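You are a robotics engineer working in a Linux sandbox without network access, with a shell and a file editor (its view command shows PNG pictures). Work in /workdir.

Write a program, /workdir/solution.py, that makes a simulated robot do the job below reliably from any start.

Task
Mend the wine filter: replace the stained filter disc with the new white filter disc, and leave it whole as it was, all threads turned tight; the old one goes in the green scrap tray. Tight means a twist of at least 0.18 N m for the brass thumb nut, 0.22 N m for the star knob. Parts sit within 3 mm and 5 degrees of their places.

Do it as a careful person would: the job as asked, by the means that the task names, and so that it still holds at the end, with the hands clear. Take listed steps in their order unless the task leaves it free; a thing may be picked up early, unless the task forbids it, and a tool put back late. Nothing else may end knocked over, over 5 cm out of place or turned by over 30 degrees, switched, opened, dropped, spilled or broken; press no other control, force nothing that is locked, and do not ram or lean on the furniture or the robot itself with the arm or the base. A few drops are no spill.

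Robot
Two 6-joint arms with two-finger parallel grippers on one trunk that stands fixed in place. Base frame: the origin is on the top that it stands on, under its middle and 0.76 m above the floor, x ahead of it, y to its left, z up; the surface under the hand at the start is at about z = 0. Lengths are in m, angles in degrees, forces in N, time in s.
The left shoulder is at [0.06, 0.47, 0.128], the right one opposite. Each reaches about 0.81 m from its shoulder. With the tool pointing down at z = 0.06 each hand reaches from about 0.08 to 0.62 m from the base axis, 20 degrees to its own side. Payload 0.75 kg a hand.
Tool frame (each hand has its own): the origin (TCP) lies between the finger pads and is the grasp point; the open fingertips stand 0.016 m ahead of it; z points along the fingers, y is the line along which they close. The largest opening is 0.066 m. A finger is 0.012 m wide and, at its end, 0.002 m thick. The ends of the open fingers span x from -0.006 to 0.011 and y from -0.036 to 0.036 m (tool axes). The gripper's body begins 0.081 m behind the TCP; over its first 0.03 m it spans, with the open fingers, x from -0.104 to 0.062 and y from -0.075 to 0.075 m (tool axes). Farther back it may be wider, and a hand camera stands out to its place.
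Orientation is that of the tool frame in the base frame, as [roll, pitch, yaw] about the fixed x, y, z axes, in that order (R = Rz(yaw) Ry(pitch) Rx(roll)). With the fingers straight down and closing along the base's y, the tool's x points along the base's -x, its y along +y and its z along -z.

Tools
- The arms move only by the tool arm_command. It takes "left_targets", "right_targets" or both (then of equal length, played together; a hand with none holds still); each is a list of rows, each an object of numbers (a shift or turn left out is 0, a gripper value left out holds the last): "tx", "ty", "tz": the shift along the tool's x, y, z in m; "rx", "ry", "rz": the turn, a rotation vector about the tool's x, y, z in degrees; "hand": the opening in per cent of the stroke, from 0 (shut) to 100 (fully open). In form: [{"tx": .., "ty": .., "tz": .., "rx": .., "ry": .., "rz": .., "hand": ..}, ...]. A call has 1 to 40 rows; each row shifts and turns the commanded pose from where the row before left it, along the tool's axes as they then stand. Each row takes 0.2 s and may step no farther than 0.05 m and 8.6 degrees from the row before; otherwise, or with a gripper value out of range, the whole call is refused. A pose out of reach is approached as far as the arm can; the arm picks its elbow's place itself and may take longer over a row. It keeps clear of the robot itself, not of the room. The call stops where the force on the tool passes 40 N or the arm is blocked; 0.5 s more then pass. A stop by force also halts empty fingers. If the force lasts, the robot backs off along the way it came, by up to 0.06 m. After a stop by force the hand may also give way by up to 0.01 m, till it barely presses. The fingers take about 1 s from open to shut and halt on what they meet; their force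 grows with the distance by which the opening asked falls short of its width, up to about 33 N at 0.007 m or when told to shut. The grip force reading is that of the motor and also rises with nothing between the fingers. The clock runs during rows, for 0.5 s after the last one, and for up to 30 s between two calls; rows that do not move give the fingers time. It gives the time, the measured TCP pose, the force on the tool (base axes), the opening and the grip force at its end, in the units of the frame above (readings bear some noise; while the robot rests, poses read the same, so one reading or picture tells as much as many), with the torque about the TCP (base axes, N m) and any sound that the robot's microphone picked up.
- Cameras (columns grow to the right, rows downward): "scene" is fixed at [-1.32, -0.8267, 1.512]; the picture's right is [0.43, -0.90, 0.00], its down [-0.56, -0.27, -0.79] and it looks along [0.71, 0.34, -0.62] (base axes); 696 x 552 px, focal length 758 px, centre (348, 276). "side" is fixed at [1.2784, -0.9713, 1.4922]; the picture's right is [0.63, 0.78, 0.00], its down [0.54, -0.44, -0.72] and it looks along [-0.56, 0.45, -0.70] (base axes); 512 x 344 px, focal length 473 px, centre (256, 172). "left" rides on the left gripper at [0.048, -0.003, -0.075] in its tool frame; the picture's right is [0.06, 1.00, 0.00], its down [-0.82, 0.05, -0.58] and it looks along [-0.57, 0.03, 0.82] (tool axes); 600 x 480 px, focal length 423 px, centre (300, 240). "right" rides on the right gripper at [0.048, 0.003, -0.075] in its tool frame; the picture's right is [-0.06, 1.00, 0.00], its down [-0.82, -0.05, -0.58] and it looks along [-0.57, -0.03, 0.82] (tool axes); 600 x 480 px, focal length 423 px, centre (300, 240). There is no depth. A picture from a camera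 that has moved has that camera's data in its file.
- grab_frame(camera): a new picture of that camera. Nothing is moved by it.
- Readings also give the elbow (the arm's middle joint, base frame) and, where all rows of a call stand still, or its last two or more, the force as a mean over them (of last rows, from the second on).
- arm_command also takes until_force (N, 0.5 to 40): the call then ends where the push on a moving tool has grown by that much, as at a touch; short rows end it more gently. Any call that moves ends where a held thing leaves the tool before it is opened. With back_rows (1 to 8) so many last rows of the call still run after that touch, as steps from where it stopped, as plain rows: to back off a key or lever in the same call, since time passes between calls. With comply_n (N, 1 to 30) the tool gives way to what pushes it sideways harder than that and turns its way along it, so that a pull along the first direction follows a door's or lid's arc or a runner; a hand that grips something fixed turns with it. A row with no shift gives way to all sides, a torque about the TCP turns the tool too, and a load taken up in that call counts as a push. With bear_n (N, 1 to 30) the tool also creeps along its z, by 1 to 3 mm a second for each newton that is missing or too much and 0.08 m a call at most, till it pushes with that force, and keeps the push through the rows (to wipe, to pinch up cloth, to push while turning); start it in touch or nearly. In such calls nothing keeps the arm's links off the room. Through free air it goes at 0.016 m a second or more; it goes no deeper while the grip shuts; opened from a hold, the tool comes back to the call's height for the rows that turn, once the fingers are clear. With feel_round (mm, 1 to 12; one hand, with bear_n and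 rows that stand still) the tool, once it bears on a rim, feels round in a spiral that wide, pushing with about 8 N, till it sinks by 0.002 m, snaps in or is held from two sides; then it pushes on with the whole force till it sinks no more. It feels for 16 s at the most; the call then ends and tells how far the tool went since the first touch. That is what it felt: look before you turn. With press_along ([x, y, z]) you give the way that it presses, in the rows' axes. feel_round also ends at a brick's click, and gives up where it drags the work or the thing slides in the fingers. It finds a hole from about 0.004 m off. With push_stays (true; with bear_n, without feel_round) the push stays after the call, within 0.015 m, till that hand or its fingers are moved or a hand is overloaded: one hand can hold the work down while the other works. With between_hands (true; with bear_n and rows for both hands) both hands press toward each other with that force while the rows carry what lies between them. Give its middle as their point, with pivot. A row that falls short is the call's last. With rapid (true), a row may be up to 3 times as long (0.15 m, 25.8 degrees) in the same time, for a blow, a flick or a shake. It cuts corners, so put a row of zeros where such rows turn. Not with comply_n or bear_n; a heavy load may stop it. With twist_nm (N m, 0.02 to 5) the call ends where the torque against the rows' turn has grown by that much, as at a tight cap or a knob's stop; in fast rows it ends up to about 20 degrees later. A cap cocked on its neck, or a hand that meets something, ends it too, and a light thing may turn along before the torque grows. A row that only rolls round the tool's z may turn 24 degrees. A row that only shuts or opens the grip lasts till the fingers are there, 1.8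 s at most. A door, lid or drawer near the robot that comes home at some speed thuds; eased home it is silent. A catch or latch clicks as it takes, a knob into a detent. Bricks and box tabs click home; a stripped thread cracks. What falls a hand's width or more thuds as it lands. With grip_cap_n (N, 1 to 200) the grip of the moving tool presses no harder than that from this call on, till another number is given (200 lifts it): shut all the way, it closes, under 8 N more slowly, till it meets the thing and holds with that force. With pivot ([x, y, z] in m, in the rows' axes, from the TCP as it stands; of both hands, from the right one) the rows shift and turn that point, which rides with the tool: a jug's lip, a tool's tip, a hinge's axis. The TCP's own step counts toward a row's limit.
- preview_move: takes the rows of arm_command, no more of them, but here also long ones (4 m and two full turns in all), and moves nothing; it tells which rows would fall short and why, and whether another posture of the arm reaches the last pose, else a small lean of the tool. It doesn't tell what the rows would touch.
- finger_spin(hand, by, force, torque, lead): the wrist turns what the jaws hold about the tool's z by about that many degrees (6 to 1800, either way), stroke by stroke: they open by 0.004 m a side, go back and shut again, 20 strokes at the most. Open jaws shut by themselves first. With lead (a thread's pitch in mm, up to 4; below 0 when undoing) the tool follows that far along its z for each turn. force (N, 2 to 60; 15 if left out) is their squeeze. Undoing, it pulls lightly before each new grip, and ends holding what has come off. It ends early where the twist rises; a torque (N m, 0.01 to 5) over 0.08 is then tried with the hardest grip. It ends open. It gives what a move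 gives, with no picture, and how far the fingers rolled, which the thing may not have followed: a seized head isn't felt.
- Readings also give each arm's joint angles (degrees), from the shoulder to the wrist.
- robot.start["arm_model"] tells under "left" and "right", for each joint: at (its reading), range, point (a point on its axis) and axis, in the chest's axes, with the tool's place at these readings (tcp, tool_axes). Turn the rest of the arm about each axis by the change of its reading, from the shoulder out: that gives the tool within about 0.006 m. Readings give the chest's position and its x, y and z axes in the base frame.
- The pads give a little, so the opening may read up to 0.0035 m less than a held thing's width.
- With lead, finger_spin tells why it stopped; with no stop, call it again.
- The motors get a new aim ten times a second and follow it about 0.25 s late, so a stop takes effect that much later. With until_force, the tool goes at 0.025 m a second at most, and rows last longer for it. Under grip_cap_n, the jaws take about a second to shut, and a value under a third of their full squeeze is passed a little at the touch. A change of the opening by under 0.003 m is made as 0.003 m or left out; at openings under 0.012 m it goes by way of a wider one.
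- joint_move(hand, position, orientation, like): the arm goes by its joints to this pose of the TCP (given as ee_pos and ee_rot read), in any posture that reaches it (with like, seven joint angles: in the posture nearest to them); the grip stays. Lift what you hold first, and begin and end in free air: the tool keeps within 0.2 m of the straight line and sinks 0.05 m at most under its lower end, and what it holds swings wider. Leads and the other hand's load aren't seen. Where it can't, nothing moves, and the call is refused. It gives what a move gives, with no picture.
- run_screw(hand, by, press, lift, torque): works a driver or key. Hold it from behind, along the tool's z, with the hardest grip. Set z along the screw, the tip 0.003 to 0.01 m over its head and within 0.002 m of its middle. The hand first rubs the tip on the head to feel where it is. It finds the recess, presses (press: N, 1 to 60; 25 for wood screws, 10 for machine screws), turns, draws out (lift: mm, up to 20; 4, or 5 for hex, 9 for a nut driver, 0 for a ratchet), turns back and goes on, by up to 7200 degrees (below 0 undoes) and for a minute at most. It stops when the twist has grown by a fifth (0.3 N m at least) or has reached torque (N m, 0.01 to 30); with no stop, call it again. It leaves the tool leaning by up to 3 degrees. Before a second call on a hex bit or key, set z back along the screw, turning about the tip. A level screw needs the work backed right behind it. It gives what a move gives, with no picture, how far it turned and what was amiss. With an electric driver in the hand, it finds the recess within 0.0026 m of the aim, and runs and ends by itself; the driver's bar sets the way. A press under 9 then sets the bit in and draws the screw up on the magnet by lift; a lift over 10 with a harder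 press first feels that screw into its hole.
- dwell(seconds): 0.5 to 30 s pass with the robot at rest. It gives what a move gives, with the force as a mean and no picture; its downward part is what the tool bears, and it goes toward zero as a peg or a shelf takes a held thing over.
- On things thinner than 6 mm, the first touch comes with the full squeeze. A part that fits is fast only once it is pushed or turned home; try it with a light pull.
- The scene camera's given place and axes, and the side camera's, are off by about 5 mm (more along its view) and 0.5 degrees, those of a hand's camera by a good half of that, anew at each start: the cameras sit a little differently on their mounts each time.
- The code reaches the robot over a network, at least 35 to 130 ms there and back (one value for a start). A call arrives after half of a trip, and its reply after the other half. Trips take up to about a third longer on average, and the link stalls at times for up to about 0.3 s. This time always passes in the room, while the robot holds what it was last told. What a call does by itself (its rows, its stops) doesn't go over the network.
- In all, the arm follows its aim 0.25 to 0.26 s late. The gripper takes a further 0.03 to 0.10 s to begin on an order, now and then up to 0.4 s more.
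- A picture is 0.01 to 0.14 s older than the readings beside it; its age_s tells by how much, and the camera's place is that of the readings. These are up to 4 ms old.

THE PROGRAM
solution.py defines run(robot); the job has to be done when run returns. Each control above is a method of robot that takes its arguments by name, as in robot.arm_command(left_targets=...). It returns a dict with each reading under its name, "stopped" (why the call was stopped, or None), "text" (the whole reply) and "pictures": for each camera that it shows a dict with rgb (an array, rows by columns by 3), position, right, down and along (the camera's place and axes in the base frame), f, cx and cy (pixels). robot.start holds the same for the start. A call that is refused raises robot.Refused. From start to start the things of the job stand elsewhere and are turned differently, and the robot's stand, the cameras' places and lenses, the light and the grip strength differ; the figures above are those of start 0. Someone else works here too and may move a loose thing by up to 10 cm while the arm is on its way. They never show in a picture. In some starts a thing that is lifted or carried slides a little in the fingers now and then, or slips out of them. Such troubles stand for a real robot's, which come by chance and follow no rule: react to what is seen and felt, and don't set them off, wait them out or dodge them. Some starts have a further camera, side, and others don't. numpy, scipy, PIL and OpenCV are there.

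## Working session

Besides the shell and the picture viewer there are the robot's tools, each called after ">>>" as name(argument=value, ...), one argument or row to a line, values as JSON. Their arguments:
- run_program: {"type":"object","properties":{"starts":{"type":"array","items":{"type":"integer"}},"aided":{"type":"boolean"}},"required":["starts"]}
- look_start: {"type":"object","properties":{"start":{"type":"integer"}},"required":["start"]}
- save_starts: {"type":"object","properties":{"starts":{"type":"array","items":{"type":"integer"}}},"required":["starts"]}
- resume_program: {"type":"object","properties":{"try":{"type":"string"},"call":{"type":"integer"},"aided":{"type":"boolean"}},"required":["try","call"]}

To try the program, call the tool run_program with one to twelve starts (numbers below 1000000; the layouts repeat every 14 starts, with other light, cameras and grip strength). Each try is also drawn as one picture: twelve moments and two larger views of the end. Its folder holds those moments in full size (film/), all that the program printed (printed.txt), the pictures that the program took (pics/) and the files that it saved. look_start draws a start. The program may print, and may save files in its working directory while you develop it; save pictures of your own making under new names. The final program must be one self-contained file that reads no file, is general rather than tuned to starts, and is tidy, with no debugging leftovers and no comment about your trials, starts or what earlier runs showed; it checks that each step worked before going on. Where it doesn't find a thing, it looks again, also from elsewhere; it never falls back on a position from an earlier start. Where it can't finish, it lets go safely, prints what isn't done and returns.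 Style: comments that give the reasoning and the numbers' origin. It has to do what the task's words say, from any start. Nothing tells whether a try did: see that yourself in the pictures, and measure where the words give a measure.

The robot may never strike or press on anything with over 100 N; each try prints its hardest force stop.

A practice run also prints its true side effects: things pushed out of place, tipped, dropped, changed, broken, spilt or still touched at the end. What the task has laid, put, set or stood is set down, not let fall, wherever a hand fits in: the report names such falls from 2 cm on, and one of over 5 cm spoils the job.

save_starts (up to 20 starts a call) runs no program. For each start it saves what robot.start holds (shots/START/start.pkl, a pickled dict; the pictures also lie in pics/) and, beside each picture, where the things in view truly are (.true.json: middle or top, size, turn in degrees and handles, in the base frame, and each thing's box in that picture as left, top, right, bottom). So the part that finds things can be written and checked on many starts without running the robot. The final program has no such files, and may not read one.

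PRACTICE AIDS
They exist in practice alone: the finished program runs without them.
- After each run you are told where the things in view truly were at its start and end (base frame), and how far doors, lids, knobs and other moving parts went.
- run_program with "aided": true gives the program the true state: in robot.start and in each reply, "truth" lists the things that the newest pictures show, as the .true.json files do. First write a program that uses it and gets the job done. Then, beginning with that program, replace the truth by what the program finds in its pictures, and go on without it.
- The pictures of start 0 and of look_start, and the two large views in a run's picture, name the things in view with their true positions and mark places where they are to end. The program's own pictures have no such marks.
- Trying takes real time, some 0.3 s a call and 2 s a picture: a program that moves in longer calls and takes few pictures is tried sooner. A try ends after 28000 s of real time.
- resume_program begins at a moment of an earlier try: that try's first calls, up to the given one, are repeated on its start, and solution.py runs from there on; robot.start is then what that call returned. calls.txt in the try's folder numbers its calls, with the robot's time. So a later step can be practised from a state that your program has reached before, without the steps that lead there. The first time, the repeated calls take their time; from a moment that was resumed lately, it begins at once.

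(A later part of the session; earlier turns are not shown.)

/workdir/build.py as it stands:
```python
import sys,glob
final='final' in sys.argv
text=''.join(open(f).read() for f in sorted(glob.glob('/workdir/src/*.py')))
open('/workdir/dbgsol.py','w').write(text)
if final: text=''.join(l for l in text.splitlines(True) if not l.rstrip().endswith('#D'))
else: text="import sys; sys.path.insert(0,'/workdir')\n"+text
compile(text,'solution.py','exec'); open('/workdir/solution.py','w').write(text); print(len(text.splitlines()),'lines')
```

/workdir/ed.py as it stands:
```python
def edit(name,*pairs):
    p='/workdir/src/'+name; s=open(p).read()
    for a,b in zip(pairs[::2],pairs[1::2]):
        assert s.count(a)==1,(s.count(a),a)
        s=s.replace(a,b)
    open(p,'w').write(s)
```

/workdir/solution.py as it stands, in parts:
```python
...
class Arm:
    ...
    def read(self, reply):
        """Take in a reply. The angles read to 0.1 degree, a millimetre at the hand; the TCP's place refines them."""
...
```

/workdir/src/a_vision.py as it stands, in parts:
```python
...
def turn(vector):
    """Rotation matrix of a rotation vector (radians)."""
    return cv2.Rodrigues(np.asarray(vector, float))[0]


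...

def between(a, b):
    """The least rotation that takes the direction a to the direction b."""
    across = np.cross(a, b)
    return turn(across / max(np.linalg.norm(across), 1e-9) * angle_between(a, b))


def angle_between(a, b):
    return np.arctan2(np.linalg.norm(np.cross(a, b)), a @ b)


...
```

```bash
cd /workdir && for s in 70 71 72 73 74 75 76 77 78 79 80 81; do echo "== $s"; grep -E "TIGHT|AGAIN|OFF after|FAILED|UNSETTLED" runs/047_start$s/dbg.txt | cut -c1-120; done
```

```text
== 70
126 181 OFF after 7
278 383 OFF after 7
527 713 TIGHT 0.45 [0.14, 0.13, 0.15, 0.1, 0.14]
708 962 TIGHT 0.55 [0.13, 0.15, 0.14, 0.12, 0.16]
== 71
142 209 OFF after 7
293 421 OFF after 7
583 821 TIGHT 0.46 [0.13, 0.17, 0.15, 0.18]
774 1095 TIGHT 0.72 [0.1, 0.15, 0.21, 0.18, 0.17]
== 72
155 224 OFF after 7
302 433 OFF after 7
583 822 TIGHT 0.5 [0.2, 0.12, 0.13, 0.14]
793 1118 TIGHT 0.59 [0.13, 0.15, 0.12, 0.16]
== 73
145 204 OFF after 7
288 400 OFF after 7
540 744 TIGHT 0.45 [0.14, 0.12, 0.12, 0.14, 0.13]
726 1004 TIGHT 0.62 [0.15, 0.16, 0.17, 0.11, 0.14]
== 74
133 189 OFF after 7
274 379 OFF after 7
520 708 TIGHT 0.43 [0.14, 0.07, 0.15, 0.09, 0.14]
702 957 TIGHT 0.57 [0.17, 0.14, 0.14, 0.17, 0.12]
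== 75
135 196 OFF after 7
286 401 OFF after 7
514 713 TIGHT 0.5 [0.18, 0.16, 0.17, 0.14, 0.15, 0.1]
592 802 AGAIN the star knob's thread doesn't take
732 1015 TIGHT 0.52 [0.14, 0.12, 0.14, 0.1, 0.19, 0.18]
== 76
132 197 OFF after 7
278 399 OFF after 7
529 741 TIGHT 0.48 [0.07, 0.12, 0.14, 0.12, 0.1]
707 988 TIGHT 0.62 [0.13, 0.05, 0.16, 0.13, 0.16]
== 77
135 196 OFF after 7
286 404 OFF after 7
552 764 TIGHT 0.47 [0.17, 0.17, 0.21, 0.14, 0.21]
730 1017 TIGHT 0.53 [0.15, 0.19, 0.2, 0.17, 0.17]
== 78
136 196 OFF after 7
282 396 OFF after 7
523 724 TIGHT 0.47 [0.13, 0.18, 0.12, 0.1, 0.13, 0.13]
698 961 TIGHT 0.55 [0.12, 0.14, 0.1, 0.13, 0.11, 0.09]
== 79
134 195 OFF after 7
168 234 AGAIN the dome slipped from the fingers
311 429 OFF after 7
568 774 TIGHT 0.5 [0.11, 0.18, 0.13, 0.15, 0.14]
745 1022 TIGHT 0.57 [0.18, 0.12, 0.14, 0.16, 0.19]
== 80
136 191 OFF after 7
280 384 OFF after 7
537 720 TIGHT 0.44 [0.14, 0.16, 0.08, 0.16, 0.13]
732 976 TIGHT 0.61 [0.16, 0.13, 0.1, 0.13, 0.18]
== 81
137 199 OFF after 7
279 397 OFF after 7
534 754 TIGHT 0.49 [0.13, 0.14, 0.18, 0.17, 0.15]
695 985 TIGHT 0.68 [0.19, 0.13, 0.19, 0.16, 0.13, 0.16]
```

```bash
cd /workdir && python3 build.py final && grep -n -E "say\(|saw\(|hook|Proxy|\.raw|sys\.path|#D|mm\(" solution.py; awk 'length>130' solution.py | wc -l; python3 - <<'E'
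import ast,re
src=open('/workdir/solution.py').read()
t=ast.parse(src)
names=[n.id for n in ast.walk(t) if isinstance(n,ast.Name)]+[n.attr for n in ast.walk(t) if isinstance(n,ast.Attribute)]
from collections import Counter
c=Counter(names)
for n in ast.walk(t):
    if isinstance(n,(ast.FunctionDef,ast.ClassDef)) and c[n.name]==0: print('unused def',n.name)
    if isinstance(n,(ast.Import,ast.ImportFrom)):
        for a in n.names:
            if c[a.asname or a.name]==0: print('unused import',a.name)
# assigned but never loaded
for f in ast.walk(t):
    if isinstance(f,ast.FunctionDef):
        st={n.id for n in ast.walk(f) if isinstance(n,ast.Name) and isinstance(n.ctx,ast.Store)}
        ld={n.id for n in ast.walk(f) if isinstance(n,ast.Name) and isinstance(n.ctx,ast.Load)}
        args={a.arg for a in f.args.args}
        for x in (st|args)-ld-{'_','self'}: print('unused local',f.name,x)
st={n.attr for n in ast.walk(t) if isinstance(n,ast.Attribute) and isinstance(n.ctx,ast.Store)}
ld={n.attr for n in ast.walk(t) if isinstance(n,ast.Attribute) and isinstance(n.ctx,ast.Load)}
print('attrs never read',st-ld)
E
tail -20 solution.py
```

```text
1500 lines
0
unused def between
unused def run
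attrs never read set()
    yield "take the hands away", worker.rest


def run(robot):
    # Glass and carafe stand from 0.29 beyond the filter on the left, the leaflet from 0.2 on the right.
    hands = Hand(robot, "left", far=0.29), Hand(robot, "right", far=0.2)
    to_do = dict(steps(*hands))
    try:
        for name, step in list(to_do.items()):
            step()
            del to_do[name]
        print("The filter is mended.")
    except (Failed, robot.Refused) as why:
        print("Stopped: %s. Not done: %s." % (why, "; ".join(to_do)))
        for hand in hands:
            try:
                hand.withdraw()
                hand.rest()
            except (Failed, robot.Refused) as why:
                print("The %s hand isn't clear: %s." % (hand.arm.side, why))
```

```bash
cd /workdir && python3 - <<'E'
from ed import edit
edit('a_vision.py','''def between(a, b):
    """The least rotation that takes the direction a to the direction b."""
    across = np.cross(a, b)
    return turn(across / max(np.linalg.norm(across), 1e-9) * angle_between(a, b))


''','')
E
python3 build.py final && grep -n "between(" solution.py; cp solution.py old/final_048.py; cp -r src old/src_048; python3 -c "import solution; print('ok')"
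```

```text
1494 lines
42:def angle_between(a, b):
263:        return angle_between(self.axes[:, 2], UP)
655:    def rows_between(self, q, next_q):
660:            return self.rows_between(q, (q + next_q) / 2) + self.rows_between((q + next_q) / 2, next_q)
667:            rows += self.rows_between(self.q_told, q)
1116:        if angle_between(axis, UP) < 8 * RAD:
1125:        if angle_between(axis, UP) < 30 * RAD:  # it tips back onto its foot; locate() sees whether it did
ok
```

>>> run_program(
  starts=[84,85,86,87,88,89,90,91,92,93,94,95],
)

```text
start 84: the program ran to its end; ended at 1064 s after 807 calls; force stops 0; side effects: none; picture: runs/048_start84/film.png
truly, at the start (base frame, m): white filter disc middle [0.145, 0.043, 0.048], turned -90.0 degrees; white filter disc middle [0.17, 0.258, 0.028], turned -90.0 degrees; filter dome middle [0.145, 0.043, 0.078], turned -90.0 degrees; brass thumb nut middle [0.145, 0.043, 0.097], turned -90.0 degrees; star knob middle [0.145, 0.043, 0.14], turned -90.0 degrees; stained filter disc middle [0.145, 0.043, 0.076], turned -90.0 degrees; green scrap tray top [0.219, -0.211, 0.004], turned -92.0 degrees; glass middle [0.465, 0.227, 0.045], turned -171.0 degrees; scrap tray middle [0.219, -0.211, 0.014], turned -92.0 degrees; disc board middle [0.17, 0.258, 0.015], turned -90.0 degrees; water carafe middle [0.51, 0.328, 0.105], turned 180.0 degrees; wine filter base middle [0.145, 0.043, 0.067], turned -90.0 degrees; wine filter leaflet middle [0.45, -0.38, 0.133], turned -88.0 degrees; orange middle [0.42, 0.513, 0.038], turned -178.0 degrees; fruit bowl middle [0.455, 0.503, 0.036], turned 180.0 degrees
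truly, at the end (base frame, m): white filter disc middle [0.143, 0.044, 0.048], turned -92.0 degrees; white filter disc middle [0.143, 0.045, 0.076], turned -107.0 degrees; filter dome middle [0.143, 0.044, 0.078], turned -94.0 degrees; brass thumb nut middle [0.143, 0.045, 0.097], turned -9.0 degrees; star knob middle [0.143, 0.045, 0.139], turned 13.0 degrees; stained filter disc middle [0.221, -0.206, 0.018], turned -110.0 degrees; green scrap tray top [0.22, -0.211, 0.004], turned -92.0 degrees; wine filter leaflet middle [0.45, -0.38, 0.133], turned -88.0 degrees; orange middle [0.42, 0.513, 0.038], turned -178.0 degrees; fruit bowl middle [0.455, 0.503, 0.036], turned 180.0 degrees; water carafe middle [0.51, 0.328, 0.105], turned 180.0 degrees; apple middle [0.492, 0.504, 0.037], turned -179.0 degrees; disc board middle [0.17, 0.258, 0.015], turned -90.0 degrees; scrap tray middle [0.22, -0.211, 0.014], turned -92.0 degrees; glass middle [0.465, 0.227, 0.045], turned -171.0 degrees
Trying again: the thumb nut wasn't gripped
The filter is mended.

start 85: the program ran to its end; ended at 1098 s after 782 calls; force stops 0; side effects: none; picture: runs/048_start85/film.png
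truly, at the start (base frame, m): white filter disc middle [0.245, -0.007, 0.048], turned -90.0 degrees; white filter disc middle [0.27, 0.208, 0.028], turned -90.0 degrees; filter dome middle [0.245, -0.007, 0.078], turned -90.0 degrees; brass thumb nut middle [0.245, -0.007, 0.097], turned -90.0 degrees; star knob middle [0.245, -0.007, 0.14], turned -90.0 degrees; stained filter disc middle [0.245, -0.007, 0.076], turned -90.0 degrees; green scrap tray top [0.314, -0.229, 0.004], turned -102.0 degrees; scrap tray middle [0.314, -0.229, 0.014], turned -102.0 degrees; wine filter base middle [0.245, -0.007, 0.067], turned -90.0 degrees; disc board middle [0.27, 0.208, 0.015], turned -90.0 degrees; wine filter leaflet middle [0.54, -0.415, 0.133], turned -89.0 degrees; glass middle [0.603, 0.15, 0.045], turned -170.0 degrees; water carafe middle [0.61, 0.278, 0.105], turned 180.0 degrees
truly, at the end (base frame, m): white filter disc middle [0.246, -0.007, 0.048], turned -91.0 degrees; white filter disc middle [0.245, -0.007, 0.076], turned -109.0 degrees; filter dome middle [0.246, -0.008, 0.078], turned -87.0 degrees; brass thumb nut middle [0.245, -0.007, 0.097], turned 26.0 degrees; star knob middle [0.245, -0.007, 0.139], turned 20.0 degrees; stained filter disc middle [0.32, -0.223, 0.018], turned -120.0 degrees; green scrap tray top [0.314, -0.229, 0.004], turned -102.0 degrees; wine filter leaflet middle [0.54, -0.415, 0.133], turned -89.0 degrees; scrap tray middle [0.314, -0.229, 0.014], turned -102.0 degrees; orange middle [0.52, 0.463, 0.038], turned -178.0 degrees; disc board middle [0.271, 0.207, 0.015], turned -90.0 degrees; fruit bowl middle [0.555, 0.453, 0.036], turned 180.0 degrees; apple middle [0.592, 0.454, 0.037], turned -179.0 degrees; water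 carafe middle [0.61, 0.278, 0.105], turned 180.0 degrees
The filter is mended.

start 86: the program ran to its end; ended at 1084 s after 791 calls; force stops 0; side effects: none; picture: runs/048_start86/film.png
truly, at the start (base frame, m): white filter disc middle [0.245, -0.007, 0.048], turned -90.0 degrees; white filter disc middle [0.27, 0.208, 0.028], turned -90.0 degrees; filter dome middle [0.245, -0.007, 0.078], turned -90.0 degrees; brass thumb nut middle [0.245, -0.007, 0.097], turned -90.0 degrees; star knob middle [0.245, -0.007, 0.14], turned -90.0 degrees; stained filter disc middle [0.245, -0.007, 0.076], turned -90.0 degrees; green scrap tray top [0.302, -0.224, 0.004], turned -81.0 degrees; wine filter base middle [0.245, -0.007, 0.067], turned -90.0 degrees; disc board middle [0.27, 0.208, 0.015], turned -90.0 degrees; scrap tray middle [0.302, -0.224, 0.014], turned -81.0 degrees; glass middle [0.598, 0.129, 0.045], turned 169.0 degrees; water carafe middle [0.61, 0.278, 0.105], turned 180.0 degrees
truly, at the end (base frame, m): white filter disc middle [0.245, -0.008, 0.048], turned -91.0 degrees; white filter disc middle [0.245, -0.007, 0.076], turned -109.0 degrees; filter dome middle [0.245, -0.007, 0.078], turned -83.0 degrees; brass thumb nut middle [0.245, -0.007, 0.097], turned 27.0 degrees; star knob middle [0.245, -0.007, 0.139], turned 20.0 degrees; stained filter disc middle [0.305, -0.217, 0.018], turned -114.0 degrees; green scrap tray top [0.302, -0.224, 0.004], turned -81.0 degrees; wine filter leaflet middle [0.549, -0.402, 0.133], turned -94.0 degrees; orange middle [0.503, 0.466, 0.038], turned -177.0 degrees; scrap tray middle [0.302, -0.224, 0.014], turned -81.0 degrees; disc board middle [0.271, 0.207, 0.015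], turned -90.0 degrees; fruit bowl middle [0.539, 0.456, 0.036], turned -180.0 degrees; apple middle [0.576, 0.458, 0.037], turned -179.0 degrees; water carafe middle [0.61, 0.278, 0.105], turned 180.0 degrees
The filter is mended.

start 87: the program ran to its end; ended at 1004 s after 760 calls; force stops 0; side effects: none; picture: runs/048_start87/film.png
truly, at the start (base frame, m): white filter disc middle [0.245, -0.007, 0.048], turned -90.0 degrees; white filter disc middle [0.27, 0.208, 0.028], turned -90.0 degrees; filter dome middle [0.245, -0.007, 0.078], turned -90.0 degrees; brass thumb nut middle [0.245, -0.007, 0.097], turned -90.0 degrees; star knob middle [0.245, -0.007, 0.14], turned -90.0 degrees; stained filter disc middle [0.245, -0.007, 0.076], turned -90.0 degrees; green scrap tray top [0.269, -0.274, 0.004], turned -92.0 degrees; wine filter base middle [0.245, -0.007, 0.067], turned -90.0 degrees; scrap tray middle [0.269, -0.274, 0.014], turned -92.0 degrees; disc board middle [0.27, 0.208, 0.015], turned -90.0 degrees; wine filter leaflet middle [0.553, -0.396, 0.133], turned -90.0 degrees; glass middle [0.585, 0.134, 0.045], turned -176.0 degrees; water carafe middle [0.61, 0.278, 0.105], turned 180.0 degrees
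truly, at the end (base frame, m): white filter disc middle [0.245, -0.008, 0.048], turned -90.0 degrees; white filter disc middle [0.245, -0.008, 0.076], turned -109.0 degrees; filter dome middle [0.245, -0.007, 0.078], turned -85.0 degrees; brass thumb nut middle [0.245, -0.007, 0.097], turned 27.0 degrees; star knob middle [0.245, -0.007, 0.139], turned 24.0 degrees; stained filter disc middle [0.274, -0.269, 0.018], turned -116.0 degrees; green scrap tray top [0.27, -0.274, 0.004], turned -92.0 degrees; scrap tray middle [0.27, -0.274, 0.014], turned -92.0 degrees; wine filter leaflet middle [0.553, -0.396, 0.133], turned -90.0 degrees; orange middle [0.52, 0.463, 0.038], turned -178.0 degrees; disc board middle [0.27, 0.208, 0.015], turned -90.0 degrees; fruit bowl middle [0.555, 0.453, 0.036], turned 180.0 degrees; apple middle [0.592, 0.454, 0.037], turned -179.0 degrees; water carafe middle [0.61, 0.278, 0.105], turned 180.0 degrees
Trying again: the dome slipped from the fingers
The filter is mended.

start 88: the program ran to its end; ended at 988 s after 731 calls; force stops 0; side effects: none; picture: runs/048_start88/film.png
truly, at the start (base frame, m): white filter disc middle [0.245, -0.007, 0.048], turned -90.0 degrees; white filter disc middle [0.27, 0.208, 0.028], turned -90.0 degrees; filter dome middle [0.245, -0.007, 0.078], turned -90.0 degrees; brass thumb nut middle [0.245, -0.007, 0.097], turned -90.0 degrees; star knob middle [0.245, -0.007, 0.14], turned -90.0 degrees; stained filter disc middle [0.245, -0.007, 0.076], turned -90.0 degrees; green scrap tray top [0.313, -0.248, 0.004], turned -80.0 degrees; wine filter base middle [0.245, -0.007, 0.067], turned -90.0 degrees; disc board middle [0.27, 0.208, 0.015], turned -90.0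 degrees; scrap tray middle [0.313, -0.248, 0.014], turned -80.0 degrees; glass middle [0.597, 0.13, 0.045], turned 156.0 degrees; water carafe middle [0.61, 0.278, 0.105], turned 180.0 degrees
truly, at the end (base frame, m): white filter disc middle [0.246, -0.006, 0.048], turned -90.0 degrees; white filter disc middle [0.245, -0.006, 0.076], turned -108.0 degrees; filter dome middle [0.246, -0.005, 0.078], turned -89.0 degrees; brass thumb nut middle [0.245, -0.006, 0.097], turned 26.0 degrees; star knob middle [0.245, -0.006, 0.139], turned 2.0 degrees; stained filter disc middle [0.317, -0.243, 0.018], turned -117.0 degrees; green scrap tray top [0.313, -0.248, 0.004], turned -80.0 degrees; wine filter leaflet middle [0.552, -0.424, 0.133], turned -90.0 degrees; scrap tray middle [0.313, -0.248, 0.014], turned -80.0 degrees; orange middle [0.52, 0.463, 0.038], turned -178.0 degrees; disc board middle [0.269, 0.209, 0.015], turned -90.0 degrees; fruit bowl middle [0.555, 0.453, 0.036], turned 180.0 degrees; apple middle [0.592, 0.454, 0.037], turned -179.0 degrees; water carafe middle [0.61, 0.278, 0.105], turned 180.0 degrees
The filter is mended.

start 89: the program ran to its end; ended at 999 s after 736 calls; force stops 0; side effects: none; picture: runs/048_start89/film.png
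truly, at the start (base frame, m): white filter disc middle [0.245, -0.007, 0.048], turned -90.0 degrees; white filter disc middle [0.27, 0.208, 0.028], turned -90.0 degrees; filter dome middle [0.245, -0.007, 0.078], turned -90.0 degrees; brass thumb nut middle [0.245, -0.007, 0.097], turned -90.0 degrees; star knob middle [0.245, -0.007, 0.14], turned -90.0 degrees; stained filter disc middle [0.245, -0.007, 0.076], turned -90.0 degrees; green scrap tray top [0.296, -0.219, 0.004], turned -93.0 degrees; wine filter base middle [0.245, -0.007, 0.067], turned -90.0 degrees; scrap tray middle [0.296, -0.219, 0.014], turned -93.0 degrees; disc board middle [0.27, 0.208, 0.015], turned -90.0 degrees; glass middle [0.591, 0.125, 0.045], turned -175.0 degrees; water carafe middle [0.61, 0.278, 0.105], turned 180.0 degrees
truly, at the end (base frame, m): white filter disc middle [0.246, -0.007, 0.048], turned -91.0 degrees; white filter disc middle [0.245, -0.007, 0.076], turned -110.0 degrees; filter dome middle [0.245, -0.007, 0.078], turned -89.0 degrees; brass thumb nut middle [0.245, -0.007, 0.097], turned 28.0 degrees; star knob middle [0.245, -0.007, 0.139], turned 22.0 degrees; stained filter disc middle [0.301, -0.213, 0.018], turned -116.0 degrees; green scrap tray top [0.296, -0.219, 0.004], turned -93.0 degrees; wine filter leaflet middle [0.538, -0.439, 0.133], turned -89.0 degrees; scrap tray middle [0.296, -0.219, 0.014], turned -93.0 degrees; orange middle [0.52, 0.463, 0.038], turned -178.0 degrees; disc board middle [0.27, 0.209, 0.015], turned -90.0 degrees; fruit bowl middle [0.555, 0.453, 0.036], turned 180.0 degrees; apple middle [0.592, 0.454, 0.037], turned -179.0 degrees; water carafe middle [0.61, 0.278, 0.105], turned 180.0 degrees
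The filter is mended.

start 90: the program ran to its end; ended at 1088 s after 813 calls; force stops 0; side effects: none; picture: runs/048_start90/film.png
truly, at the start (base frame, m): white filter disc middle [0.145, 0.043, 0.048], turned -90.0 degrees; white filter disc middle [0.17, 0.258, 0.028], turned -90.0 degrees; filter dome middle [0.145, 0.043, 0.078], turned -90.0 degrees; brass thumb nut middle [0.145, 0.043, 0.097], turned -90.0 degrees; star knob middle [0.145, 0.043, 0.14], turned -90.0 degrees; stained filter disc middle [0.145, 0.043, 0.076], turned -90.0 degrees; green scrap tray top [0.224, -0.19, 0.004], turned -76.0 degrees; wine filter leaflet middle [0.454, -0.378, 0.133], turned -88.0 degrees; disc board middle [0.17, 0.258, 0.015], turned -90.0 degrees; glass middle [0.492, 0.22, 0.045], turned -159.0 degrees; water carafe middle [0.51, 0.328, 0.105], turned 180.0 degrees; wine filter base middle [0.145, 0.043, 0.067], turned -90.0 degrees; orange middle [0.42, 0.513, 0.038], turned -177.0 degrees; scrap tray middle [0.224, -0.19, 0.014], turned -76.0 degrees; fruit bowl middle [0.455, 0.503, 0.036], turned -180.0 degrees; apple middle [0.492, 0.504, 0.037], turned -179.0 degrees
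truly, at the end (base frame, m): white filter disc middle [0.145, 0.043, 0.048], turned -90.0 degrees; white filter disc middle [0.145, 0.042, 0.076], turned -106.0 degrees; filter dome middle [0.145, 0.044, 0.078], turned -61.0 degrees; brass thumb nut middle [0.145, 0.043, 0.097], turned 13.0 degrees; star knob middle [0.145, 0.043, 0.139], turned 14.0 degrees; stained filter disc middle [0.226, -0.18, 0.018], turned -110.0 degrees; green scrap tray top [0.224, -0.19, 0.004], turned -76.0 degrees; wine filter leaflet middle [0.454, -0.378, 0.133], turned -88.0 degrees; orange middle [0.42, 0.513, 0.038], turned -177.0 degrees; fruit bowl middle [0.455, 0.503, 0.036], turned -180.0 degrees; water carafe middle [0.51, 0.328, 0.105], turned 180.0 degrees; apple middle [0.492, 0.504, 0.037], turned -179.0 degrees; disc board middle [0.17, 0.258, 0.015], turned -90.0 degrees; scrap tray middle [0.224, -0.19, 0.014], turned -76.0 degrees; glass middle [0.492, 0.22, 0.045], turned -159.0 degrees
Trying again: the dome slipped from the fingers
Trying again: the thumb nut slipped from the fingers
The filter is mended.

start 91: the program ran to its end; ended at 1054 s after 791 calls; force stops 0; side effects: none; picture: runs/048_start91/film.png
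truly, at the start (base frame, m): white filter disc middle [0.245, -0.007, 0.048], turned -90.0 degrees; white filter disc middle [0.27, 0.208, 0.028], turned -90.0 degrees; filter dome middle [0.245, -0.007, 0.078], turned -90.0 degrees; star knob middle [0.245, -0.007, 0.14], turned -90.0 degrees; stained filter disc middle [0.245, -0.007, 0.076], turned -90.0 degrees; green scrap tray top [0.302, -0.233, 0.004], turned -84.0 degrees; wine filter base middle [0.245, -0.007, 0.067], turned -90.0 degrees; disc board middle [0.27, 0.208, 0.015], turned -90.0 degrees; scrap tray middle [0.302, -0.233, 0.014], turned -84.0 degrees; glass middle [0.584, 0.127, 0.045], turned -154.0 degrees; water carafe middle [0.61, 0.278, 0.105], turned 180.0 degrees
truly, at the end (base frame, m): white filter disc middle [0.245, -0.008, 0.048], turned -91.0 degrees; white filter disc middle [0.245, -0.007, 0.076], turned -118.0 degrees; filter dome middle [0.245, -0.008, 0.078], turned -88.0 degrees; brass thumb nut middle [0.245, -0.007, 0.097], turned 27.0 degrees; star knob middle [0.245, -0.007, 0.139], turned -153.0 degrees; stained filter disc middle [0.304, -0.228, 0.018], turned -114.0 degrees; green scrap tray top [0.302, -0.233, 0.004], turned -84.0 degrees; wine filter leaflet middle [0.55, -0.404, 0.133], turned -91.0 degrees; scrap tray middle [0.302, -0.233, 0.014], turned -84.0 degrees; orange middle [0.52, 0.463, 0.038], turned -178.0 degrees; disc board middle [0.27, 0.209, 0.015], turned -90.0 degrees; fruit bowl middle [0.555, 0.453, 0.036], turned 180.0 degrees; apple middle [0.592, 0.454, 0.037], turned -179.0 degrees; water carafe middle [0.61, 0.278, 0.105], turned 180.0 degrees
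Trying again: the new disc slipped from the fingers
The filter is mended.

start 92: the program ran to its end; ended at 958 s after 729 calls; force stops 0; side effects: none; picture: runs/048_start92/film.png
truly, at the start (base frame, m): white filter disc middle [0.245, -0.007, 0.048], turned -90.0 degrees; white filter disc middle [0.27, 0.208, 0.028], turned -90.0 degrees; filter dome middle [0.245, -0.007, 0.078], turned -90.0 degrees; brass thumb nut middle [0.245, -0.007, 0.097], turned -90.0 degrees; star knob middle [0.245, -0.007, 0.14], turned -90.0 degrees; stained filter disc middle [0.245, -0.007, 0.076], turned -90.0 degrees; green scrap tray top [0.304, -0.253, 0.004], turned -75.0 degrees; wine filter base middle [0.245, -0.007, 0.067], turned -90.0 degrees; disc board middle [0.27, 0.208, 0.015], turned -90.0 degrees; scrap tray middle [0.304, -0.253, 0.014], turned -75.0 degrees; glass middle [0.601, 0.155, 0.045], turned -169.0 degrees; water carafe middle [0.61, 0.278, 0.105], turned 180.0 degrees
truly, at the end (base frame, m): white filter disc middle [0.248, -0.002, 0.048], turned -86.0 degrees; white filter disc middle [0.248, -0.001, 0.076], turned -107.0 degrees; filter dome middle [0.249, -0.002, 0.078], turned -87.0 degrees; brass thumb nut middle [0.248, -0.002, 0.097], turned 29.0 degrees; star knob middle [0.248, -0.002, 0.139], turned 21.0 degrees; stained filter disc middle [0.312, -0.248, 0.018], turned -115.0 degrees; green scrap tray top [0.304, -0.253, 0.004], turned -75.0 degrees; scrap tray middle [0.304, -0.253, 0.014], turned -75.0 degrees; wine filter leaflet middle [0.559, -0.429, 0.133], turned -91.0 degrees; orange middle [0.52, 0.463, 0.038], turned -178.0 degrees; disc board middle [0.269, 0.209, 0.015], turned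 -90.0 degrees; fruit bowl middle [0.555, 0.453, 0.036], turned 180.0 degrees; apple middle [0.592, 0.454, 0.037], turned -179.0 degrees; water carafe middle [0.61, 0.278, 0.105], turned 180.0 degrees
The filter is mended.

start 93: the program ran to its end; ended at 985 s after 737 calls; force stops 0; side effects: none; picture: runs/048_start93/film.png
truly, at the start (base frame, m): white filter disc middle [0.145, 0.043, 0.048], turned -90.0 degrees; white filter disc middle [0.17, 0.258, 0.028], turned -90.0 degrees; filter dome middle [0.145, 0.043, 0.078], turned -90.0 degrees; brass thumb nut middle [0.145, 0.043, 0.097], turned -90.0 degrees; star knob middle [0.145, 0.043, 0.14], turned -90.0 degrees; stained filter disc middle [0.145, 0.043, 0.076], turned -90.0 degrees; green scrap tray top [0.213, -0.173, 0.004], turned -95.0 degrees; disc board middle [0.17, 0.258, 0.015], turned -90.0 degrees; scrap tray middle [0.213, -0.173, 0.014], turned -95.0 degrees; wine filter base middle [0.145, 0.043, 0.067], turned -90.0 degrees; water carafe middle [0.51, 0.328, 0.105], turned 180.0 degrees; glass middle [0.495, 0.215, 0.045], turned 159.0 degrees; orange middle [0.42, 0.513, 0.038], turned -178.0 degrees; wine filter leaflet middle [0.451, -0.391, 0.133], turned -91.0 degrees; fruit bowl middle [0.455, 0.503, 0.036], turned 180.0 degrees; apple middle [0.492, 0.504, 0.037], turned -179.0 degrees
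truly, at the end (base frame, m): white filter disc middle [0.143, 0.045, 0.048], turned -92.0 degrees; white filter disc middle [0.144, 0.045, 0.076], turned -108.0 degrees; filter dome middle [0.143, 0.044, 0.078], turned -93.0 degrees; brass thumb nut middle [0.143, 0.045, 0.097], turned 19.0 degrees; star knob middle [0.143, 0.045, 0.139], turned 12.0 degrees; stained filter disc middle [0.213, -0.168, 0.018], turned -108.0 degrees; green scrap tray top [0.213, -0.173, 0.004], turned -95.0 degrees; wine filter leaflet middle [0.451, -0.391, 0.133], turned -91.0 degrees; orange middle [0.42, 0.513, 0.038], turned -178.0 degrees; fruit bowl middle [0.455, 0.503, 0.036], turned 180.0 degrees; water carafe middle [0.51, 0.328, 0.105], turned 180.0 degrees; apple middle [0.492, 0.504, 0.037], turned -179.0 degrees; disc board middle [0.17, 0.259, 0.015], turned -90.0 degrees; scrap tray middle [0.213, -0.173, 0.014], turned -95.0 degrees; glass middle [0.495, 0.215, 0.045], turned 159.0 degrees
The filter is mended.

start 94: the program ran to its end; ended at 1091 s after 807 calls; force stops 0; side effects: none; picture: runs/048_start94/film.png
truly, at the start (base frame, m): white filter disc middle [0.245, 0.043, 0.048], turned -90.0 degrees; white filter disc middle [0.27, 0.258, 0.028], turned -90.0 degrees; filter dome middle [0.245, 0.043, 0.078], turned -90.0 degrees; brass thumb nut middle [0.245, 0.043, 0.097], turned -90.0 degrees; star knob middle [0.245, 0.043, 0.14], turned -90.0 degrees; stained filter disc middle [0.245, 0.043, 0.076], turned -90.0 degrees; green scrap tray top [0.29, -0.198, 0.004], turned -85.0 degrees; disc board middle [0.27, 0.258, 0.015], turned -90.0 degrees; scrap tray middle [0.29, -0.198, 0.014], turned -85.0 degrees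; wine filter base middle [0.245, 0.043, 0.067], turned -90.0 degrees; glass middle [0.572, 0.172, 0.045], turned -166.0 degrees; water carafe middle [0.61, 0.328, 0.105], turned 180.0 degrees
truly, at the end (base frame, m): white filter disc middle [0.246, 0.043, 0.048], turned -90.0 degrees; white filter disc middle [0.245, 0.044, 0.076], turned -113.0 degrees; filter dome middle [0.246, 0.044, 0.078], turned -89.0 degrees; brass thumb nut middle [0.246, 0.044, 0.097], turned -2.0 degrees; star knob middle [0.246, 0.044, 0.139], turned 6.0 degrees; stained filter disc middle [0.293, -0.192, 0.018], turned -111.0 degrees; green scrap tray top [0.29, -0.198, 0.004], turned -85.0 degrees; wine filter leaflet middle [0.545, -0.399, 0.133], turned -88.0 degrees; disc board middle [0.269, 0.26, 0.015], turned -90.0 degrees; orange middle [0.52, 0.513, 0.038], turned -177.0 degrees; scrap tray middle [0.29, -0.198, 0.014], turned -85.0 degrees; fruit bowl middle [0.555, 0.503, 0.036], turned -180.0 degrees; water carafe middle [0.61, 0.328, 0.105], turned 180.0 degrees; apple middle [0.592, 0.504, 0.037], turned -179.0 degrees
Trying again: the thumb nut wasn't gripped
The filter is mended.

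start 95: the program ran to its end; ended at 974 s after 723 calls; force stops 0; side effects: none; picture: runs/048_start95/film.png
truly, at the start (base frame, m): white filter disc middle [0.245, -0.007, 0.048], turned -90.0 degrees; white filter disc middle [0.27, 0.208, 0.028], turned -90.0 degrees; filter dome middle [0.245, -0.007, 0.078], turned -90.0 degrees; star knob middle [0.245, -0.007, 0.14], turned -90.0 degrees; stained filter disc middle [0.245, -0.007, 0.076], turned -90.0 degrees; green scrap tray top [0.3, -0.233, 0.004], turned -103.0 degrees; wine filter base middle [0.245, -0.007, 0.067], turned -90.0 degrees; scrap tray middle [0.3, -0.233, 0.014], turned -103.0 degrees; disc board middle [0.27, 0.208, 0.015], turned -90.0 degrees; wine filter leaflet middle [0.535, -0.398, 0.133], turned -90.0 degrees; glass middle [0.586, 0.148, 0.045], turned -140.0 degrees; water carafe middle [0.61, 0.278, 0.105], turned 180.0 degrees
truly, at the end (base frame, m): white filter disc middle [0.245, -0.007, 0.048], turned -91.0 degrees; white filter disc middle [0.244, -0.007, 0.076], turned -112.0 degrees; filter dome middle [0.246, -0.008, 0.078], turned -89.0 degrees; brass thumb nut middle [0.245, -0.007, 0.097], turned 26.0 degrees; star knob middle [0.245, -0.007, 0.139], turned 20.0 degrees; stained filter disc middle [0.306, -0.23, 0.018], turned -114.0 degrees; green scrap tray top [0.301, -0.233, 0.004], turned -103.0 degrees; wine filter leaflet middle [0.535, -0.398, 0.133], turned -90.0 degrees; scrap tray middle [0.301, -0.233, 0.014], turned -103.0 degrees; orange middle [0.52, 0.465, 0.038], turned -177.0 degrees; disc board middle [0.269, 0.209, 0.015], turned -90.0 degrees; fruit bowl middle [0.555, 0.455, 0.036], turned -180.0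 degrees; apple middle [0.592, 0.456, 0.037], turned -179.0 degrees; water carafe middle [0.61, 0.278, 0.105], turned 180.0 degrees
The filter is mended.
```

View /workdir/runs/048_start91/film.png

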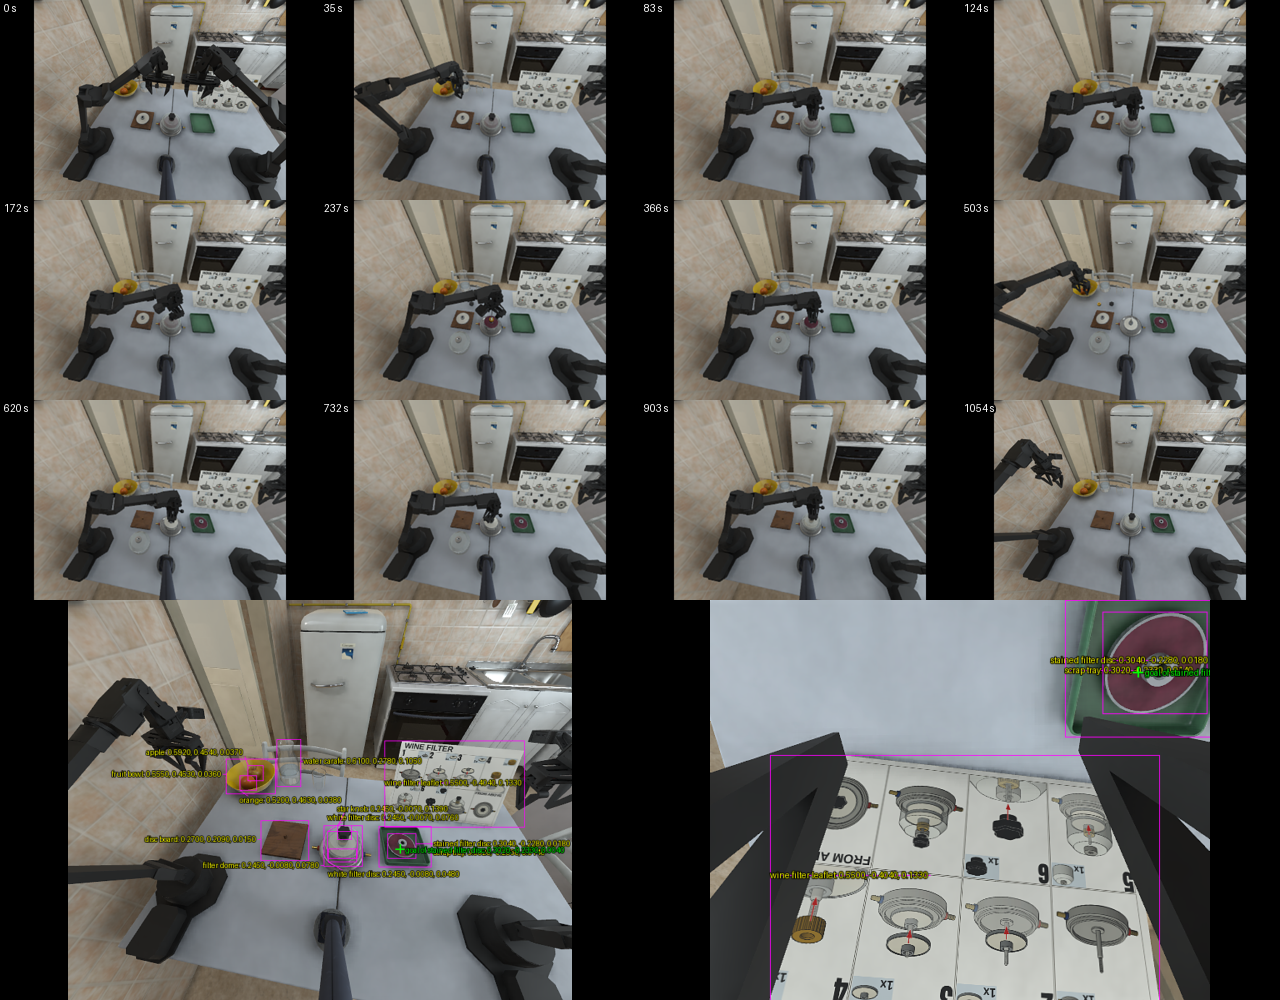

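```bash
cd /workdir; ls runs/048_start91; tail -40 runs/048_start91/calls.txt | cut -c1-220; cat runs/048_start91/printed.txt
```

```text
calls.txt
film
film.png
pics
printed.txt
solution.py
752 1002.1 s arm_command
753 1003.4 s arm_command
754 1004.8 s arm_command
755 1006.1 s arm_command
756 1007.5 s arm_command
757 1008.8 s arm_command
758 1010.2 s arm_command
759 1011.5 s arm_command
760 1012.9 s arm_command
761 1014.2 s arm_command
762 1015.6 s arm_command
763 1016.9 s arm_command
764 1018.3 s arm_command
765 1019.6 s arm_command
766 1021.0 s arm_command
767 1021.9 s arm_command
768 1023.1 s arm_command
769 1027.2 s arm_command
770 1028.2 s arm_command
771 1028.2 s grab_frame
772 1029.2 s arm_command
773 1030.2 s arm_command
774 1031.1 s arm_command
775 1032.1 s arm_command
776 1033.7 s arm_command
777 1034.7 s arm_command
778 1036.0 s arm_command
779 1037.4 s arm_command
780 1038.7 s arm_command
781 1040.1 s arm_command
782 1041.4 s arm_command
783 1042.8 s arm_command
784 1043.7 s arm_command
785 1044.9 s arm_command
786 1046.2 s arm_command
787 1048.2 s arm_command
788 1049.1 s arm_command
789 1049.2 s grab_frame
790 1050.8 s arm_command
791 1054.4 s arm_command
Trying again: the new disc slipped from the fingers
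The filter is mended.
```

```bash
cd /workdir && ls runs/048_start84/pics | wc -l; ls runs/048_start84/pics | grep png | tr '\n' ' ' | cut -c1-1500; echo; grep grab_frame runs/048_start84/calls.txt | awk '{printf "%s@%s ", $1,$2}'; echo; grep grab_frame runs/048_start93/calls.txt | awk '{printf "%s@%s ", $1,$2}'; echo; grep grab_frame runs/048_start94/calls.txt | awk '{printf "%s@%s ", $1,$2}'; cat mont.py
```

```text
184
000_left.png 000_right.png 000_scene.png 000_side.png 010_left.png 014_left.png 018_left.png 021_left.png 026_left.png 030_left.png 034_left.png 038_left.png 040_left.png 044_left.png 050_left.png 066_left.png 082_left.png 104_left.png 122_left.png 137_left.png 154_left.png 166_left.png 178_left.png 183_left.png 187_left.png 200_left.png 211_left.png 215_left.png 220_left.png 236_left.png 252_left.png 267_left.png 282_left.png 296_left.png 311_left.png 325_left.png 336_left.png 343_right.png 346_right.png 348_right.png 351_right.png 353_right.png 358_right.png 360_right.png 364_right.png 379_right.png 390_right.png 393_right.png 397_left.png 400_left.png 405_left.png 417_left.png 435_left.png 440_left.png 444_left.png 451_left.png 457_left.png 461_left.png 463_left.png 466_left.png 469_left.png 475_left.png 492_left.png 507_left.png 511_left.png 515_left.png 520_left.png 532_left.png 545_left.png 555_left.png 569_left.png 582_left.png 594_left.png 605_left.png 642_left.png 669_left.png 672_left.png 676_left.png 686_left.png 702_left.png 707_left.png 711_left.png 718_left.png 726_left.png 737_left.png 747_left.png 758_left.png 771_left.png 788_left.png 799_left.png 832_left.png 862_left.png 

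9@11.4 12@14.9 15@19.4 18@23.5 22@28.4 25@34.0 28@40.2 31@44.5 33@46.4 36@49.8 42@54.7 55@73.8 68@93.0 86@116.9 101@137.9 114@157.2 129@178.3 140@196.0 151@206.3 155@212.8 159@215.9 171@229.8 181@238.8 185@245.2 190@249.1 204@268.6 219@289.6 233@309.4 247@329.2 260@349.0 274@368.9 287@387.6 298@397.9 304@410.5 307@413.5 309@415.2 312@418.7 314@420.9 318@427.0 320@430.8 324@433.8 338@449.8 349@460.2 352@463.9 355@471.1 358@475.9 363@479.7 375@493.8 392@509.1 397@513.4 401@520.8 407@525.6 413@532.0 417@538.2 419@540.4 422@544.4 425@550.2 430@557.9 447@577.4 461@593.4 465@600.7 469@608.1 474@612.0 485@625.2 498@636.6 507@653.2 521@675.4 533@694.6 545@713.8 555@731.0 591@777.0 617@809.5 620@813.5 624@816.4 634@828.5 649@842.0 654@846.3 658@852.8 665@858.6 673@869.0 684@878.7 693@894.5 704@913.9 716@935.2 733@960.2 744@980.3 776@1023.1 805@1059.0 
9@11.2 12@14.7 15@19.1 18@23.2 22@28.1 25@33.6 28@39.8 31@44.1 33@46.0 36@49.4 42@54.2 56@74.0 69@94.0 82@113.2 95@133.2 109@153.8 123@174.3 133@189.5 144@199.7 148@206.2 152@209.2 164@223.1 175@233.1 179@239.4 184@243.3 199@264.7 212@284.4 225@304.1 239@324.6 252@344.2 266@365.1 279@383.6 290@393.6 296@406.3 299@409.1 301@410.8 303@413.4 305@415.6 309@421.5 311@425.4 316@429.3 331@445.8 342@455.9 345@459.5 348@466.9 351@471.7 356@475.6 371@492.4 387@506.7 392@511.0 396@518.4 401@522.2 410@533.5 423@545.0 433@565.1 445@586.2 457@607.0 474@631.7 484@649.8 516@692.3 543@726.5 546@730.5 551@734.4 564@749.3 580@763.6 585@768.3 589@774.8 595@779.7 610@796.6 617@802.4 626@820.9 636@839.1 650@861.4 661@879.8 671@899.1 707@946.7 735@980.2 
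9@12.0 12@15.1 15@19.3 18@23.2 22@27.9 25@33.5 28@39.6 30@41.2 33@45.8 35@47.7 38@51.1 45@57.1 59@78.3 71@97.2 84@116.8 97@137.3 110@157.9 123@177.9 137@197.4 148@208.2 152@214.9 157@218.9 168@232.0 179@242.4 183@248.9 187@251.9 201@271.9 212@289.9 226@310.1 241@331.6 254@350.9 269@372.3 282@391.3 293@402.0 298@413.2 300@415.5 303@419.2 306@422.2 308@424.5 310@427.2 312@429.9 316@435.9 318@439.8 323@443.9 338@461.2 349@471.5 352@475.2 355@481.9 358@486.8 363@491.0 374@504.7 389@518.6 394@523.6 398@531.0 403@535.1 409@541.9 413@548.1 415@550.5 418@554.6 421@560.5 426@568.0 440@585.0 454@601.8 458@609.2 462@616.9 467@620.9 476@632.5 488@643.4 497@660.2 509@680.2 521@700.4 534@721.2 567@765.5 600@810.1 626@844.4 629@848.5 634@852.5 647@867.8 658@877.7 663@882.1 667@888.6 673@893.7 681@903.5 689@910.5 698@927.0 710@947.5 723@968.4 735@988.1 746@1006.8 777@1050.0 805@1086.2 import sys, glob
from PIL import Image, ImageDraw
def mont(files, out, cols=3, scale=1.0, crop=None):
    ims=[Image.open(f).convert('RGB') for f in files]
    if crop: ims=[i.crop(crop) for i in ims]
    w=int(max(i.width for i in ims)*scale); h=int(max(i.height for i in ims)*scale)
    W=Image.new('RGB',(w*min(cols,len(ims)),h*((len(ims)+cols-1)//cols)))
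    for k,i in enumerate(ims):
        i=i.resize((int(i.width*scale),int(i.height*scale)),Image.LANCZOS)
        ImageDraw.Draw(i).text((3,3),'/'.join(files[k].split('/')[-3:]).replace('/pics/',' '),fill=(255,255,0))
        W.paste(i,(w*(k%cols),h*(k//cols)))
    W.save(out)
if __name__=='__main__':
    mont(sys.argv[4:], sys.argv[1], int(sys.argv[2]), float(sys.argv[3]))
```

```bash
cd /workdir && ls runs/048_start94/pics | grep png | tr '\n' ' ' | cut -c600-1000; p=runs/048_start84/pics; python3 mont.py v/a.png 5 0.45 $p/{435,440,444,451,457,461,463,466,469,475}_left.png
```

```text
right.png 364_right.png 380_right.png 391_right.png 394_right.png 397_left.png 401_left.png 406_left.png 417_left.png 433_left.png 438_left.png 442_left.png 447_left.png 454_left.png 458_left.png 460_left.png 463_left.png 466_left.png 471_left.png 486_left.png 501_left.png 505_left.png 509_left.png 514_left.png 524_left.png 536_left.png 545_left.png 558_left.png 570_left.png 584_left.png 618_left.p
```

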